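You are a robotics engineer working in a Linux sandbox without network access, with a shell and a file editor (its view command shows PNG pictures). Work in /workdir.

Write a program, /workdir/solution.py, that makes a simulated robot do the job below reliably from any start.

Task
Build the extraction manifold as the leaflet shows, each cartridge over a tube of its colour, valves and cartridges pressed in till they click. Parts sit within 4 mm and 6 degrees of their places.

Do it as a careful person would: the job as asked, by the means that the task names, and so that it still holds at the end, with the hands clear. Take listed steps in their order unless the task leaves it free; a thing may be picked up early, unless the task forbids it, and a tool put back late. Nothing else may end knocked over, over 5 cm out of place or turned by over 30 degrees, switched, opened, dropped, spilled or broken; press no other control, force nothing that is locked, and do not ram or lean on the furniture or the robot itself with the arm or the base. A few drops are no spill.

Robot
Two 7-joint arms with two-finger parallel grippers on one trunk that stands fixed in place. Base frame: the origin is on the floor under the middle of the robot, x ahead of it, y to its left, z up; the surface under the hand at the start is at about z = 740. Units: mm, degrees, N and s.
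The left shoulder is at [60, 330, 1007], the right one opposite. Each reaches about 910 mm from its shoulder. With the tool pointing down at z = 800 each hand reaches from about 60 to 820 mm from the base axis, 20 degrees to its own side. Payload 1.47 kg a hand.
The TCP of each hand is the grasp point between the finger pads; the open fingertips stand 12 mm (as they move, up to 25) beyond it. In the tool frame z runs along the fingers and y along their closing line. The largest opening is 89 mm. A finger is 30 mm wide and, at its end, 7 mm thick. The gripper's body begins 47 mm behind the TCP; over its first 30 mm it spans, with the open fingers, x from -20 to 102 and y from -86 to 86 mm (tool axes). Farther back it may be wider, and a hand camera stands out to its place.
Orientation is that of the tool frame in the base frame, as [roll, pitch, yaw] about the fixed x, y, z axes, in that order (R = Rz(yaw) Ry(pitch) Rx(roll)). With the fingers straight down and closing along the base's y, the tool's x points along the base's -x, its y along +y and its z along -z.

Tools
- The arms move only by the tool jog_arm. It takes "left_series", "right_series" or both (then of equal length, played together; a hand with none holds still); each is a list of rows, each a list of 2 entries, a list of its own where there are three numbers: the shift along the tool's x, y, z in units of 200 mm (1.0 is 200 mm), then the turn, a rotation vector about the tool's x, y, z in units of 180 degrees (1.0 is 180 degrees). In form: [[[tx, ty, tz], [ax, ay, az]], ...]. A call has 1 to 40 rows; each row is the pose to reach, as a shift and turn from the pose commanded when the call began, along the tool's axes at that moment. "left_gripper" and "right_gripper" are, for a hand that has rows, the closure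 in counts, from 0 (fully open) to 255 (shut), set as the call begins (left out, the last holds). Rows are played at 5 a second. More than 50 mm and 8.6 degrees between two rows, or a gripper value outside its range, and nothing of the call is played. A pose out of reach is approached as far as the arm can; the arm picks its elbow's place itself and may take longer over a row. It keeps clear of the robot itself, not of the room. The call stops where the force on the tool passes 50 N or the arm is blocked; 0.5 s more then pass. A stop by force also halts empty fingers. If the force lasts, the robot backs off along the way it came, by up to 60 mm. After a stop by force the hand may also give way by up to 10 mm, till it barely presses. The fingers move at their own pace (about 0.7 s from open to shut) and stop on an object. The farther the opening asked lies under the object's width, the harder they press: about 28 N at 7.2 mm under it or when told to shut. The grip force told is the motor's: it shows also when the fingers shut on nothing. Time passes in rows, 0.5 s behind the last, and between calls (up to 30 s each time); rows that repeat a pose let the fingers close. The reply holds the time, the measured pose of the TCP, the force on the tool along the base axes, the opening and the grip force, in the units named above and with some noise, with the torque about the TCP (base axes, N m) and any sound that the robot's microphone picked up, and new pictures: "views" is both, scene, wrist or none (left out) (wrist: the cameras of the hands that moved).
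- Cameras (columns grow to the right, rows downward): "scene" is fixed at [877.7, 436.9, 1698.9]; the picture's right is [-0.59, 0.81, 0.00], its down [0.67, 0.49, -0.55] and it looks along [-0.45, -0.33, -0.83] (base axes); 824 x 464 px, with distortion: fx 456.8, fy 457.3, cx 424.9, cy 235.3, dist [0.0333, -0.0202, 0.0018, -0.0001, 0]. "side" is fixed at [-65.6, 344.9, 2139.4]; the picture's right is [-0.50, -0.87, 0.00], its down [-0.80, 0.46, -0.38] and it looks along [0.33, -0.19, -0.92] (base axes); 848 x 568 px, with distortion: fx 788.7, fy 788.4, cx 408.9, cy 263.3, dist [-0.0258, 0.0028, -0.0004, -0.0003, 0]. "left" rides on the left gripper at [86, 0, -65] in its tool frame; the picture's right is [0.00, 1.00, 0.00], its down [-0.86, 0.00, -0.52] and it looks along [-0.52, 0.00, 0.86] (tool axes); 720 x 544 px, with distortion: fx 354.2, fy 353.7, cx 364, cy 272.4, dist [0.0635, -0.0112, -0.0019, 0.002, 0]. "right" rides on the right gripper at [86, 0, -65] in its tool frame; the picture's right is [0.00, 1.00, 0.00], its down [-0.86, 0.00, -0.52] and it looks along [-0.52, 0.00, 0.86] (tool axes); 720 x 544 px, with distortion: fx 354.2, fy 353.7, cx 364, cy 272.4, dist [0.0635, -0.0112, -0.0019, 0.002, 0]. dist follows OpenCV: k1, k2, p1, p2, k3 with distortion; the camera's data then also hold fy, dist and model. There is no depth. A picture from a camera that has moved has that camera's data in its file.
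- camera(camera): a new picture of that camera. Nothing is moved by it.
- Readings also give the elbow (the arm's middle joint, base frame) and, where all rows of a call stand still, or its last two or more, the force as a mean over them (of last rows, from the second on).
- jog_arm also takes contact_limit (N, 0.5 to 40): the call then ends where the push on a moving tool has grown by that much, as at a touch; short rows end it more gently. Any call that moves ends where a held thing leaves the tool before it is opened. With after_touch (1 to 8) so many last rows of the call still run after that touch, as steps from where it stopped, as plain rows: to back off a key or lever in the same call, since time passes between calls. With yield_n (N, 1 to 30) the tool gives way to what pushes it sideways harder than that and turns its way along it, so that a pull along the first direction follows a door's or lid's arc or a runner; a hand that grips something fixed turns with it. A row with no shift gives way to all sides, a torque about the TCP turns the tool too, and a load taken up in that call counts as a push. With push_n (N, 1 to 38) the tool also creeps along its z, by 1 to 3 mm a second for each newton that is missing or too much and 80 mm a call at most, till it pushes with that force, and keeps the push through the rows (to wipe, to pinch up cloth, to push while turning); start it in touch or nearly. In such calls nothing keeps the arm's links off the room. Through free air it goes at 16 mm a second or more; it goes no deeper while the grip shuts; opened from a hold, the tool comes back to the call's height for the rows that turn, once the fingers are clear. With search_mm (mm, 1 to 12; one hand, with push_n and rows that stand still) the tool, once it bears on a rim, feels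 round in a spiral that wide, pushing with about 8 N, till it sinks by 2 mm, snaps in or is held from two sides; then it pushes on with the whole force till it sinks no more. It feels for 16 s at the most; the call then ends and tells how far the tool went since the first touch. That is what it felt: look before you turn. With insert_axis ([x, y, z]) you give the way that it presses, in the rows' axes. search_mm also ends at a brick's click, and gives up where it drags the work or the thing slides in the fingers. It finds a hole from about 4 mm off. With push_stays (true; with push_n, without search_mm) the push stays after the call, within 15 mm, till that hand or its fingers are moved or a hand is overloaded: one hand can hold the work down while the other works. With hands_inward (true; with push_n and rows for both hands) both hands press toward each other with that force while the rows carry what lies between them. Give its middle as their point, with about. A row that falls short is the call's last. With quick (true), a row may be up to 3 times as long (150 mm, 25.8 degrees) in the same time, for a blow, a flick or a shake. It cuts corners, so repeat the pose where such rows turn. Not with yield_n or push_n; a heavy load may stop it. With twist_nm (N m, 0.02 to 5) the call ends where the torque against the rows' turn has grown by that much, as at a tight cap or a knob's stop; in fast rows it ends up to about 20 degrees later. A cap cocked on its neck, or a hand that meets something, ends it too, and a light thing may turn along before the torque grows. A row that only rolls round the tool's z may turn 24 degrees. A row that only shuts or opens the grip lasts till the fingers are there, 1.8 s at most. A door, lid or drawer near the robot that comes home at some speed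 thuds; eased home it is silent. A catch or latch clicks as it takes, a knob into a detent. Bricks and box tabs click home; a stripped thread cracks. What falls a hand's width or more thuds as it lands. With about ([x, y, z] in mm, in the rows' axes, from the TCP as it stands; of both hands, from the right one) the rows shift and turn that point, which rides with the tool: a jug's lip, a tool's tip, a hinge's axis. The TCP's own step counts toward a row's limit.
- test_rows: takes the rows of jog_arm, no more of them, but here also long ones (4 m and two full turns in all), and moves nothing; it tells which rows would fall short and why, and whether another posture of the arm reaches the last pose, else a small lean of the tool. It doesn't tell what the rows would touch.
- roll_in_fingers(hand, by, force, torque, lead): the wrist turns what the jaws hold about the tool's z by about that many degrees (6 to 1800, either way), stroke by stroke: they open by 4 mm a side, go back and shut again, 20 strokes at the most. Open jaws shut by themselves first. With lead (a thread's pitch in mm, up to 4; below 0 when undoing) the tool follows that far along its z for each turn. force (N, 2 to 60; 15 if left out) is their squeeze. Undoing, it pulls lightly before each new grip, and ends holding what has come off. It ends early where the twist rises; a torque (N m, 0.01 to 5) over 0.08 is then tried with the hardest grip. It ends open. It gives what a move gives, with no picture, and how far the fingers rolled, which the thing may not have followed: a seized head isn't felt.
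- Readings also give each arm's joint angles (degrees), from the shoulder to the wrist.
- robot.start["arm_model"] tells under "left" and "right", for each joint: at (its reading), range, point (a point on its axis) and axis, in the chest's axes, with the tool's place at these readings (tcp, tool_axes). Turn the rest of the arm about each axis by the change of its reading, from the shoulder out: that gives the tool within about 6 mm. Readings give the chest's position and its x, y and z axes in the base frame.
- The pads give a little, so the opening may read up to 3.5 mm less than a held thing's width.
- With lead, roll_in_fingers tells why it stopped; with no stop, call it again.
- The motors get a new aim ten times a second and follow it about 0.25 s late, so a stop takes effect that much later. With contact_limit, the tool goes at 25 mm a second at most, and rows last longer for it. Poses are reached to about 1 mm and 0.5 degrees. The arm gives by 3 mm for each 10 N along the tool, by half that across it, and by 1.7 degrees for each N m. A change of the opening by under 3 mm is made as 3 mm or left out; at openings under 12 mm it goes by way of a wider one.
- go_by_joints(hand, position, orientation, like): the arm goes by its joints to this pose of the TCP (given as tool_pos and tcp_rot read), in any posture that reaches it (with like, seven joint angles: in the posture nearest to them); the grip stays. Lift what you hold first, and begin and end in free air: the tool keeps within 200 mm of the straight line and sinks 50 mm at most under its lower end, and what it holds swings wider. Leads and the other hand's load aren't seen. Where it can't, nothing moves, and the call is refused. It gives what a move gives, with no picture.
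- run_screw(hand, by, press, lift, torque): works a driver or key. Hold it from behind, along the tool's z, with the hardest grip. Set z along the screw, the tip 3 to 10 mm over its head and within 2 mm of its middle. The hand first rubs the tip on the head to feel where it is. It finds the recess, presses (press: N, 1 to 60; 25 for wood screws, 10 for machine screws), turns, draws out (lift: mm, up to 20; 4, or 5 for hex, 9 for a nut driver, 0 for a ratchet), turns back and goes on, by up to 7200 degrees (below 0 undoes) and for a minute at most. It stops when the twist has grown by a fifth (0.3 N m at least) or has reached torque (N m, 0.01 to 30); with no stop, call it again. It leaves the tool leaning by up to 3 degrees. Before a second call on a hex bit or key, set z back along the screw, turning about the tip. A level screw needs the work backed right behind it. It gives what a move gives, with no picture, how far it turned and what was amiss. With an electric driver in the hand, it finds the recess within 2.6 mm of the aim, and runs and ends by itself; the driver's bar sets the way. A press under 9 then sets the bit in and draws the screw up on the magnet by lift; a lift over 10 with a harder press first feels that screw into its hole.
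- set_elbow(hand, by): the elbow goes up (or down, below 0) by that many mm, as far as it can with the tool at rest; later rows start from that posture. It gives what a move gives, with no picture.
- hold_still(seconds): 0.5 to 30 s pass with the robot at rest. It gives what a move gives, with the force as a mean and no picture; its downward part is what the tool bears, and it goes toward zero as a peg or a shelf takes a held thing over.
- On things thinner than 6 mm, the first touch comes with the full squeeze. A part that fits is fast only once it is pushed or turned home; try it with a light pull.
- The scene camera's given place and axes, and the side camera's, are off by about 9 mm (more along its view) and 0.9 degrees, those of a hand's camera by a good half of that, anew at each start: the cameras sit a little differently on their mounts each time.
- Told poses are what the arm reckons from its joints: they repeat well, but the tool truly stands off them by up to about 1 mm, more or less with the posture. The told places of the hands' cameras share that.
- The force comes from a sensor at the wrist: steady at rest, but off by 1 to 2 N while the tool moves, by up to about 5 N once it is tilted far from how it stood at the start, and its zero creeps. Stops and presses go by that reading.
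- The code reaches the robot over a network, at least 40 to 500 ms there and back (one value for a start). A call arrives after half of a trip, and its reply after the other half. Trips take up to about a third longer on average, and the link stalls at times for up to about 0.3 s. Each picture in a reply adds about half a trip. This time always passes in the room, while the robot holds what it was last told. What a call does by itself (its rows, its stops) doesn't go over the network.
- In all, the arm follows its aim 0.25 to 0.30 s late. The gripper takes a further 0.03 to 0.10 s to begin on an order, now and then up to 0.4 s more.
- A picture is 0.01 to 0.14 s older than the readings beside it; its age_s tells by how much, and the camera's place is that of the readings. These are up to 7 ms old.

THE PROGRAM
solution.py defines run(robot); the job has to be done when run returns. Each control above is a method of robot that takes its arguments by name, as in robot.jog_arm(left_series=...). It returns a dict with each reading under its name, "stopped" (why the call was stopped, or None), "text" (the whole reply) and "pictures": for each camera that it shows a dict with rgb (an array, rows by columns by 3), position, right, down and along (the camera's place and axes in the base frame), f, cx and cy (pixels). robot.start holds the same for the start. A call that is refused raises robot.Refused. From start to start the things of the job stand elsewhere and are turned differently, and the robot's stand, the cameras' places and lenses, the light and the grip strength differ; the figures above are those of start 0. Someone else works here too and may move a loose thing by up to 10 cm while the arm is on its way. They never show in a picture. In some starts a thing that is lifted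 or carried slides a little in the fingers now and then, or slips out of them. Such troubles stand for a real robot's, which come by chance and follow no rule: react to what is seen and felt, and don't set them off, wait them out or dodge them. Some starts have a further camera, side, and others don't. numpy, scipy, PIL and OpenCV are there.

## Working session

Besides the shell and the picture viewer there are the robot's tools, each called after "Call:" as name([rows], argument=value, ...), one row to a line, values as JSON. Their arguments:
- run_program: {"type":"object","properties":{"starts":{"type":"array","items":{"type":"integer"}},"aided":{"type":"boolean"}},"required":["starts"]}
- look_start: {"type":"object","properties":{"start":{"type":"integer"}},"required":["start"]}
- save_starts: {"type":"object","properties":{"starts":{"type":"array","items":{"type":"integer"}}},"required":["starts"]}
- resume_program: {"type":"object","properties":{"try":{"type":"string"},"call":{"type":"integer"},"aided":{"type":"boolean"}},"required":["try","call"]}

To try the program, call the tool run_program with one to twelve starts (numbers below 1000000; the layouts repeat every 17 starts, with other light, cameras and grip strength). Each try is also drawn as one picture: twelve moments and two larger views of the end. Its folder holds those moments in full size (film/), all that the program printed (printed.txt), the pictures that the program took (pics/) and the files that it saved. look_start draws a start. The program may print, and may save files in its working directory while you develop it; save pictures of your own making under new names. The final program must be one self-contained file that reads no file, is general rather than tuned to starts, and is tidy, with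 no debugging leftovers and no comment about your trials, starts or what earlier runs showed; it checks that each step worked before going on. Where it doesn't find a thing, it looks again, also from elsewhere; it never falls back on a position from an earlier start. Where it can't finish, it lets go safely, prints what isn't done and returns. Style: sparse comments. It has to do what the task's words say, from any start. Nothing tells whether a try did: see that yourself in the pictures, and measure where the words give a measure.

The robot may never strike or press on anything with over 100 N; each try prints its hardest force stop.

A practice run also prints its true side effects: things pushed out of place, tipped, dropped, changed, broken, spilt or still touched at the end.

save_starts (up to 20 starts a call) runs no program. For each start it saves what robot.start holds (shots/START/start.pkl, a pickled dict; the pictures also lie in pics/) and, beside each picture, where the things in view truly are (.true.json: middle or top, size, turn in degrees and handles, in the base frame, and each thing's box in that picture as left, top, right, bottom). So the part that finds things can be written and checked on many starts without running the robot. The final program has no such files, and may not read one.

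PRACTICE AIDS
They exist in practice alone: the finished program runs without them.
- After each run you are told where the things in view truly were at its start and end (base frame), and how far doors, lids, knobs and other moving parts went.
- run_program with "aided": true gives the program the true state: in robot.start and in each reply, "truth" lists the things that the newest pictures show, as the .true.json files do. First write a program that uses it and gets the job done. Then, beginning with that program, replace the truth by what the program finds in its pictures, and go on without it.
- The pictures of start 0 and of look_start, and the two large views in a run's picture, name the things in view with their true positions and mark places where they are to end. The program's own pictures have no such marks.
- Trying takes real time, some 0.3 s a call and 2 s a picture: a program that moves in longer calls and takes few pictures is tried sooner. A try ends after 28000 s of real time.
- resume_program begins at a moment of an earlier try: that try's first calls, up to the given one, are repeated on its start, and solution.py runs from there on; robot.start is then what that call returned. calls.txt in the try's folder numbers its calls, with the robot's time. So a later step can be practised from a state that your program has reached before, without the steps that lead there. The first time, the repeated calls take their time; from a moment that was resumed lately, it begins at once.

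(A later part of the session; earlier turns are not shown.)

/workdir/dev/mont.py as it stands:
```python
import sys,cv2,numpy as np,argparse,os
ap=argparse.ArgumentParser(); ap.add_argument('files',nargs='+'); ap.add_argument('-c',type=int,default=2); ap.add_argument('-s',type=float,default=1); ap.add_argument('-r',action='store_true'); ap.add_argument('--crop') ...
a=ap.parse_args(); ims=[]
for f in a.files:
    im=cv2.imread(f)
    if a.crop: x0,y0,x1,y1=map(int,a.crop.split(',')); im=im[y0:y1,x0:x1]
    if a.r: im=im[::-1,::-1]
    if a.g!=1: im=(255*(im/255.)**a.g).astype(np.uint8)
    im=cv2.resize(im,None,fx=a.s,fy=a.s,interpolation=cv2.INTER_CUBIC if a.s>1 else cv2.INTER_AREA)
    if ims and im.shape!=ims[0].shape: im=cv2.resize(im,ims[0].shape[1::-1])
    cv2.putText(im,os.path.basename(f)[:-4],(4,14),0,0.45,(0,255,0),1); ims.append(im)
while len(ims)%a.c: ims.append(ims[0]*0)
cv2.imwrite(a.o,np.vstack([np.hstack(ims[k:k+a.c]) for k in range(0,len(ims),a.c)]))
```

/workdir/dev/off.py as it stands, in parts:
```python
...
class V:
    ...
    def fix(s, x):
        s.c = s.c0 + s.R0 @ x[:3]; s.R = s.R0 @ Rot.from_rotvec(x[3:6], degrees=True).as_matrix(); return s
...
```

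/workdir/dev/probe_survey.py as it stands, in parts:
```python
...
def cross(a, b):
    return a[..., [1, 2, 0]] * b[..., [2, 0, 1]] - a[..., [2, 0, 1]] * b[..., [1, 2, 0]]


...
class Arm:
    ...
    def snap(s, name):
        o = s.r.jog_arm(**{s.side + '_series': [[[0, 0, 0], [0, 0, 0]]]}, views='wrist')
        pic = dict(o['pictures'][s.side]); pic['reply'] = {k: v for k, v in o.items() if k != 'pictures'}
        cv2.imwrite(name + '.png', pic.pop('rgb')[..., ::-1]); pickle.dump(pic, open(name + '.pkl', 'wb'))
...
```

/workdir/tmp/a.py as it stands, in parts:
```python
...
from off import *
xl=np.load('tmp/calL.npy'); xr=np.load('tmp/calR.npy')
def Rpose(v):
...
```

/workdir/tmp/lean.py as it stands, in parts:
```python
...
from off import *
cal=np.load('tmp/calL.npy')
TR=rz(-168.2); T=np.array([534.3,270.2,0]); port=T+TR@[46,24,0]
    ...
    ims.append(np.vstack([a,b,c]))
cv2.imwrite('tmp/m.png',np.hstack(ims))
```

View /workdir/tmp/a.png

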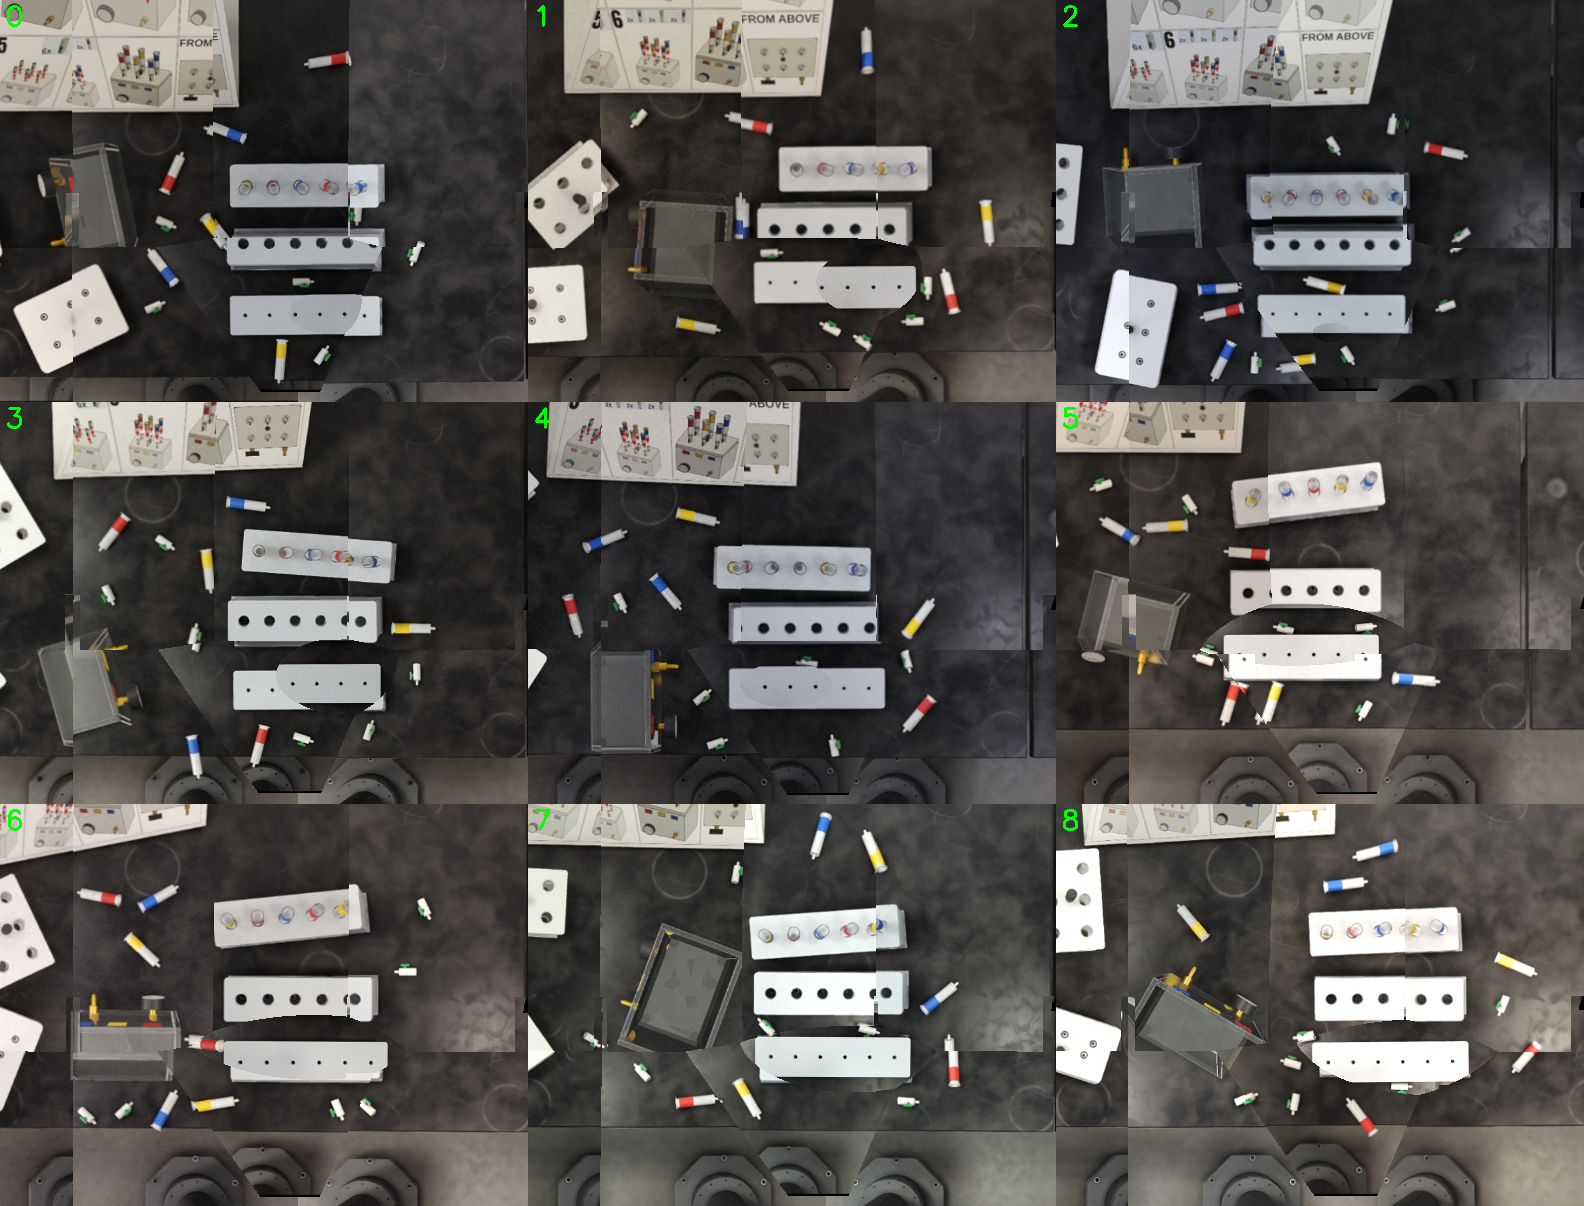

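View /workdir/tmp/b.png

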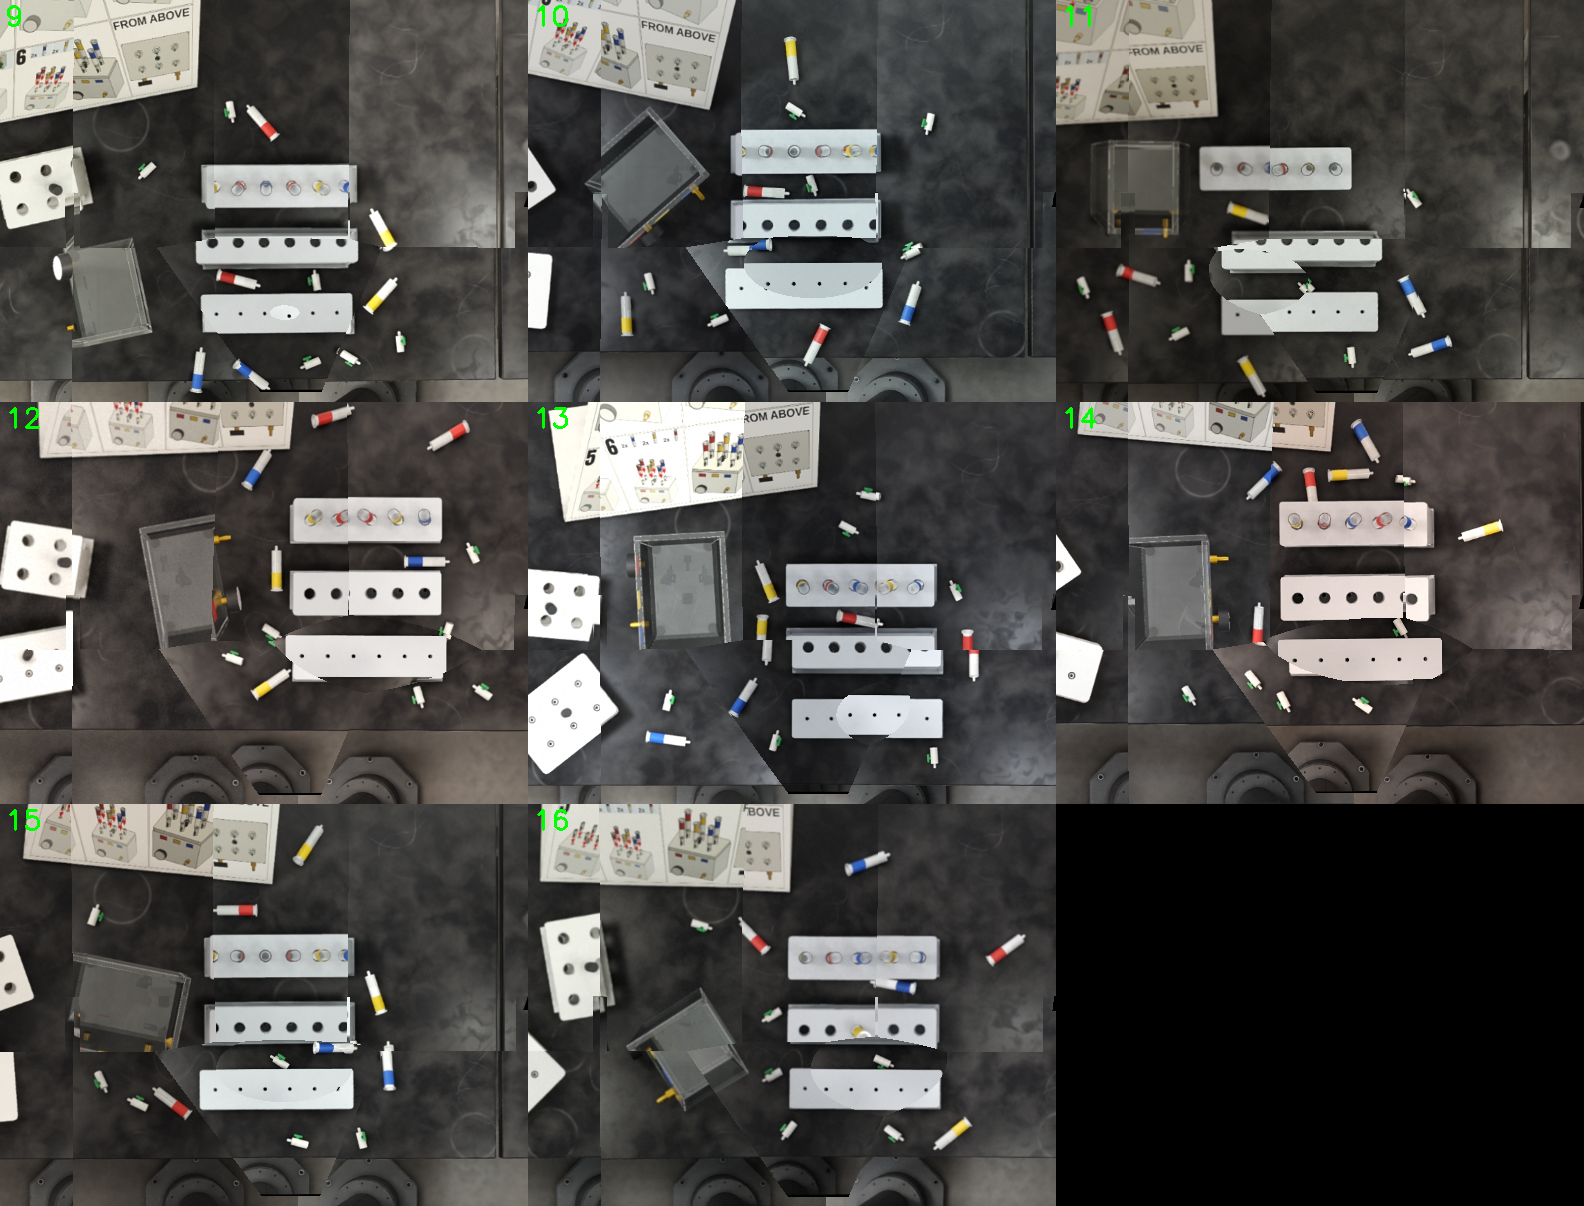

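```bash
cd /workdir
python dev/mont.py data/16/Rc2.png data/16/Lc3.png data/4/Rc0.png data/14/Lc2.png -r -c 2 -g 0.8 -o tmp/a.png
```

```text
(no output)
```

View /workdir/tmp/a.png

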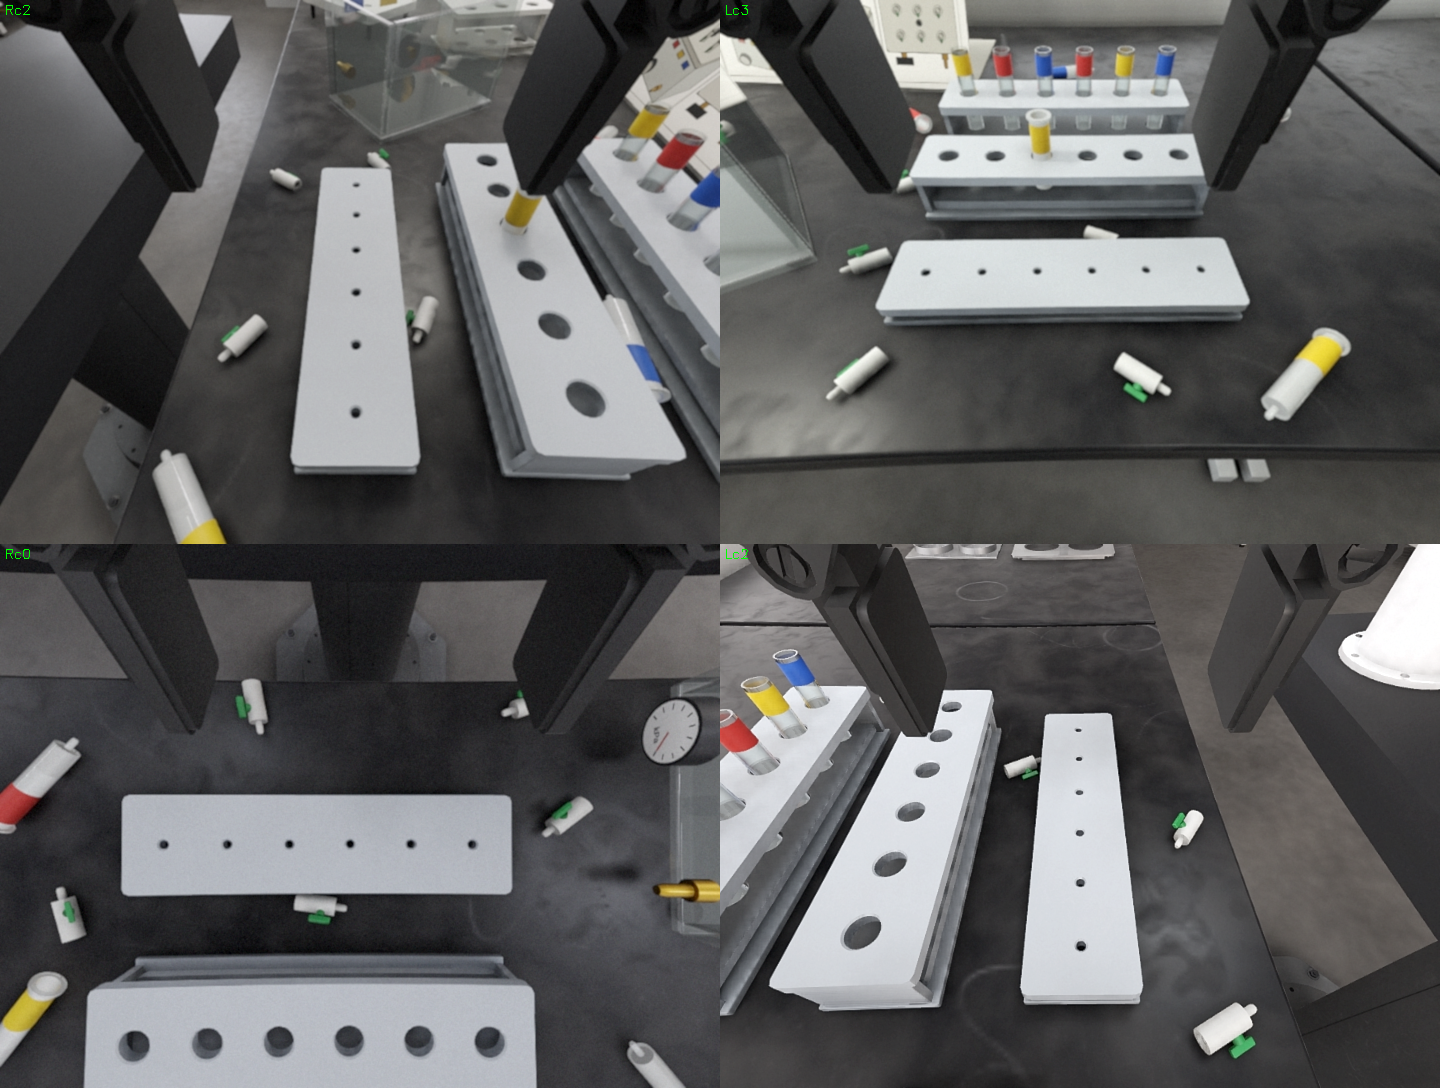

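```bash
cd /workdir; cat > tmp/leaf.py <<'E'
import sys; sys.path.insert(0,'dev')
from off import *
for i in (0,13,9):
    d=pickle.load(open(f'shots/{i}/start.pkl','rb'))
    print(i,list(d['pictures']))
cal=np.load('tmp/calL.npy'); calR=np.load('tmp/calR.npy')
ims=[]
for n in ['L2','L3','R2','R3']:
    v=V('data/0/'+n).fix(cal if n[0]=='L' else calR); im=v.im.copy()
    for x in range(0,720,50): cv2.putText(im,str(x),(x,10),0,.3,(0,255,255)); im[::8,x]=(0,255,255)
    for y in range(0,544,50): cv2.putText(im,str(y),(0,y+10),0,.3,(0,255,255)); im[y,::8]=(0,255,255)
    ims.append(im[:300])
cv2.imwrite('tmp/m.png',np.vstack([np.hstack(ims[:2]),np.hstack(ims[2:])]))
E
python tmp/leaf.py
```

```text
0 ['scene', 'right', 'left', 'side']
13 ['scene', 'right', 'left', 'side']
9 ['scene', 'right', 'left', 'side']
```

View /workdir/tmp/m.png

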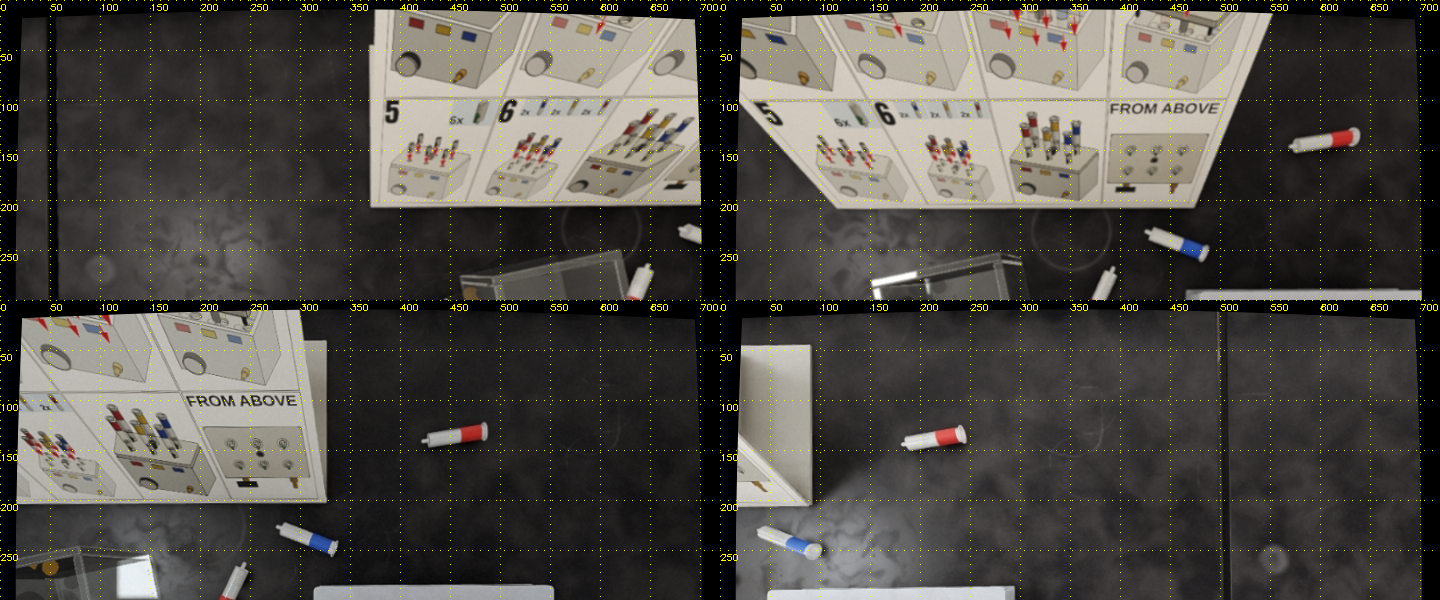

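```bash
cd /workdir; cat >> tmp/leaf.py <<'E'
v={n:V('data/0/'+n).fix(cal if n[0]=='L' else calR) for n in ['L2','L3','R2','R3']}
A=tri([v['L2'],v['L3']],[(371,207),(118,208)]); B=tri([v['L3'],v['R2'],v['R3']],[(476,207),(326,202),(92,205)]); C=tri([v['R2'],v['R3']],[(327,41),(91,46)])
print(A,B,C)
n1=np.cross(v['L3'].ray((476,207)),v['L3'].ray((553,12))); n2=np.cross(v['R2'].ray((326,202)),v['R2'].ray((300,10)))
d=np.cross(n1,n2); print(d/np.linalg.norm(d))
s=V('start0/pics/000_side'); sc=V('start0/pics/000_scene')
print(tri([s,sc],[(305,28),(240,339)]), s.onz((166,256),742))
for uv in [(85,120),(305,28)]: print([s.onz(uv,z) for z in (980,1000,1020)])
E
python tmp/leaf.py
```

```text
0 ['scene', 'right', 'left', 'side']
13 ['scene', 'right', 'left', 'side']
9 ['scene', 'right', 'left', 'side']
[685.68 445.8  745.42] [686.21  23.93 745.23] [877.11  21.55 744.62]
[ 0.54 -0.01  0.84]
[837.29  38.71 993.51] [685.15 451.52 742.  ]
[array([862.79, 452.77, 980.  ]), array([ 846.78,  450.91, 1000.  ]), array([ 830.76,  449.05, 1020.  ])]
[array([847.89,  35.17, 980.  ]), array([ 832.14,   40.51, 1000.  ]), array([ 816.38,   45.86, 1020.  ])]
```

```bash
cd /workdir
ls runs/006_start0 runs/010_start0 | tr '\n' ' '; python dev/mont.py runs/006_start0/{h1,h1r,h3,h3r}.png runs/010_start0/{h1,h1r,h3,h3r}.png -r -c 4 -g 0.8 --crop 184,170,544,544 -s 1.1
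```

```text
runs/006_start0: calls.txt film.png h1.pkl h1.png h1r.pkl h1r.png h2.pkl h2.png h3.pkl h3.png h3r.pkl h3r.png over.pkl over.png printed.txt solution.py v_open.pkl v_open.png v_shut.pkl v_shut.png  runs/010_start0: c_above.pkl c_above.png c_shut.pkl c_shut.png calls.txt film film.png h1.pkl h1.png h1r.pkl h1r.png h2.pkl h2.png h3.pkl h3.png h3r.pkl h3r.png over.pkl over.png pics printed.txt solution.py 
```

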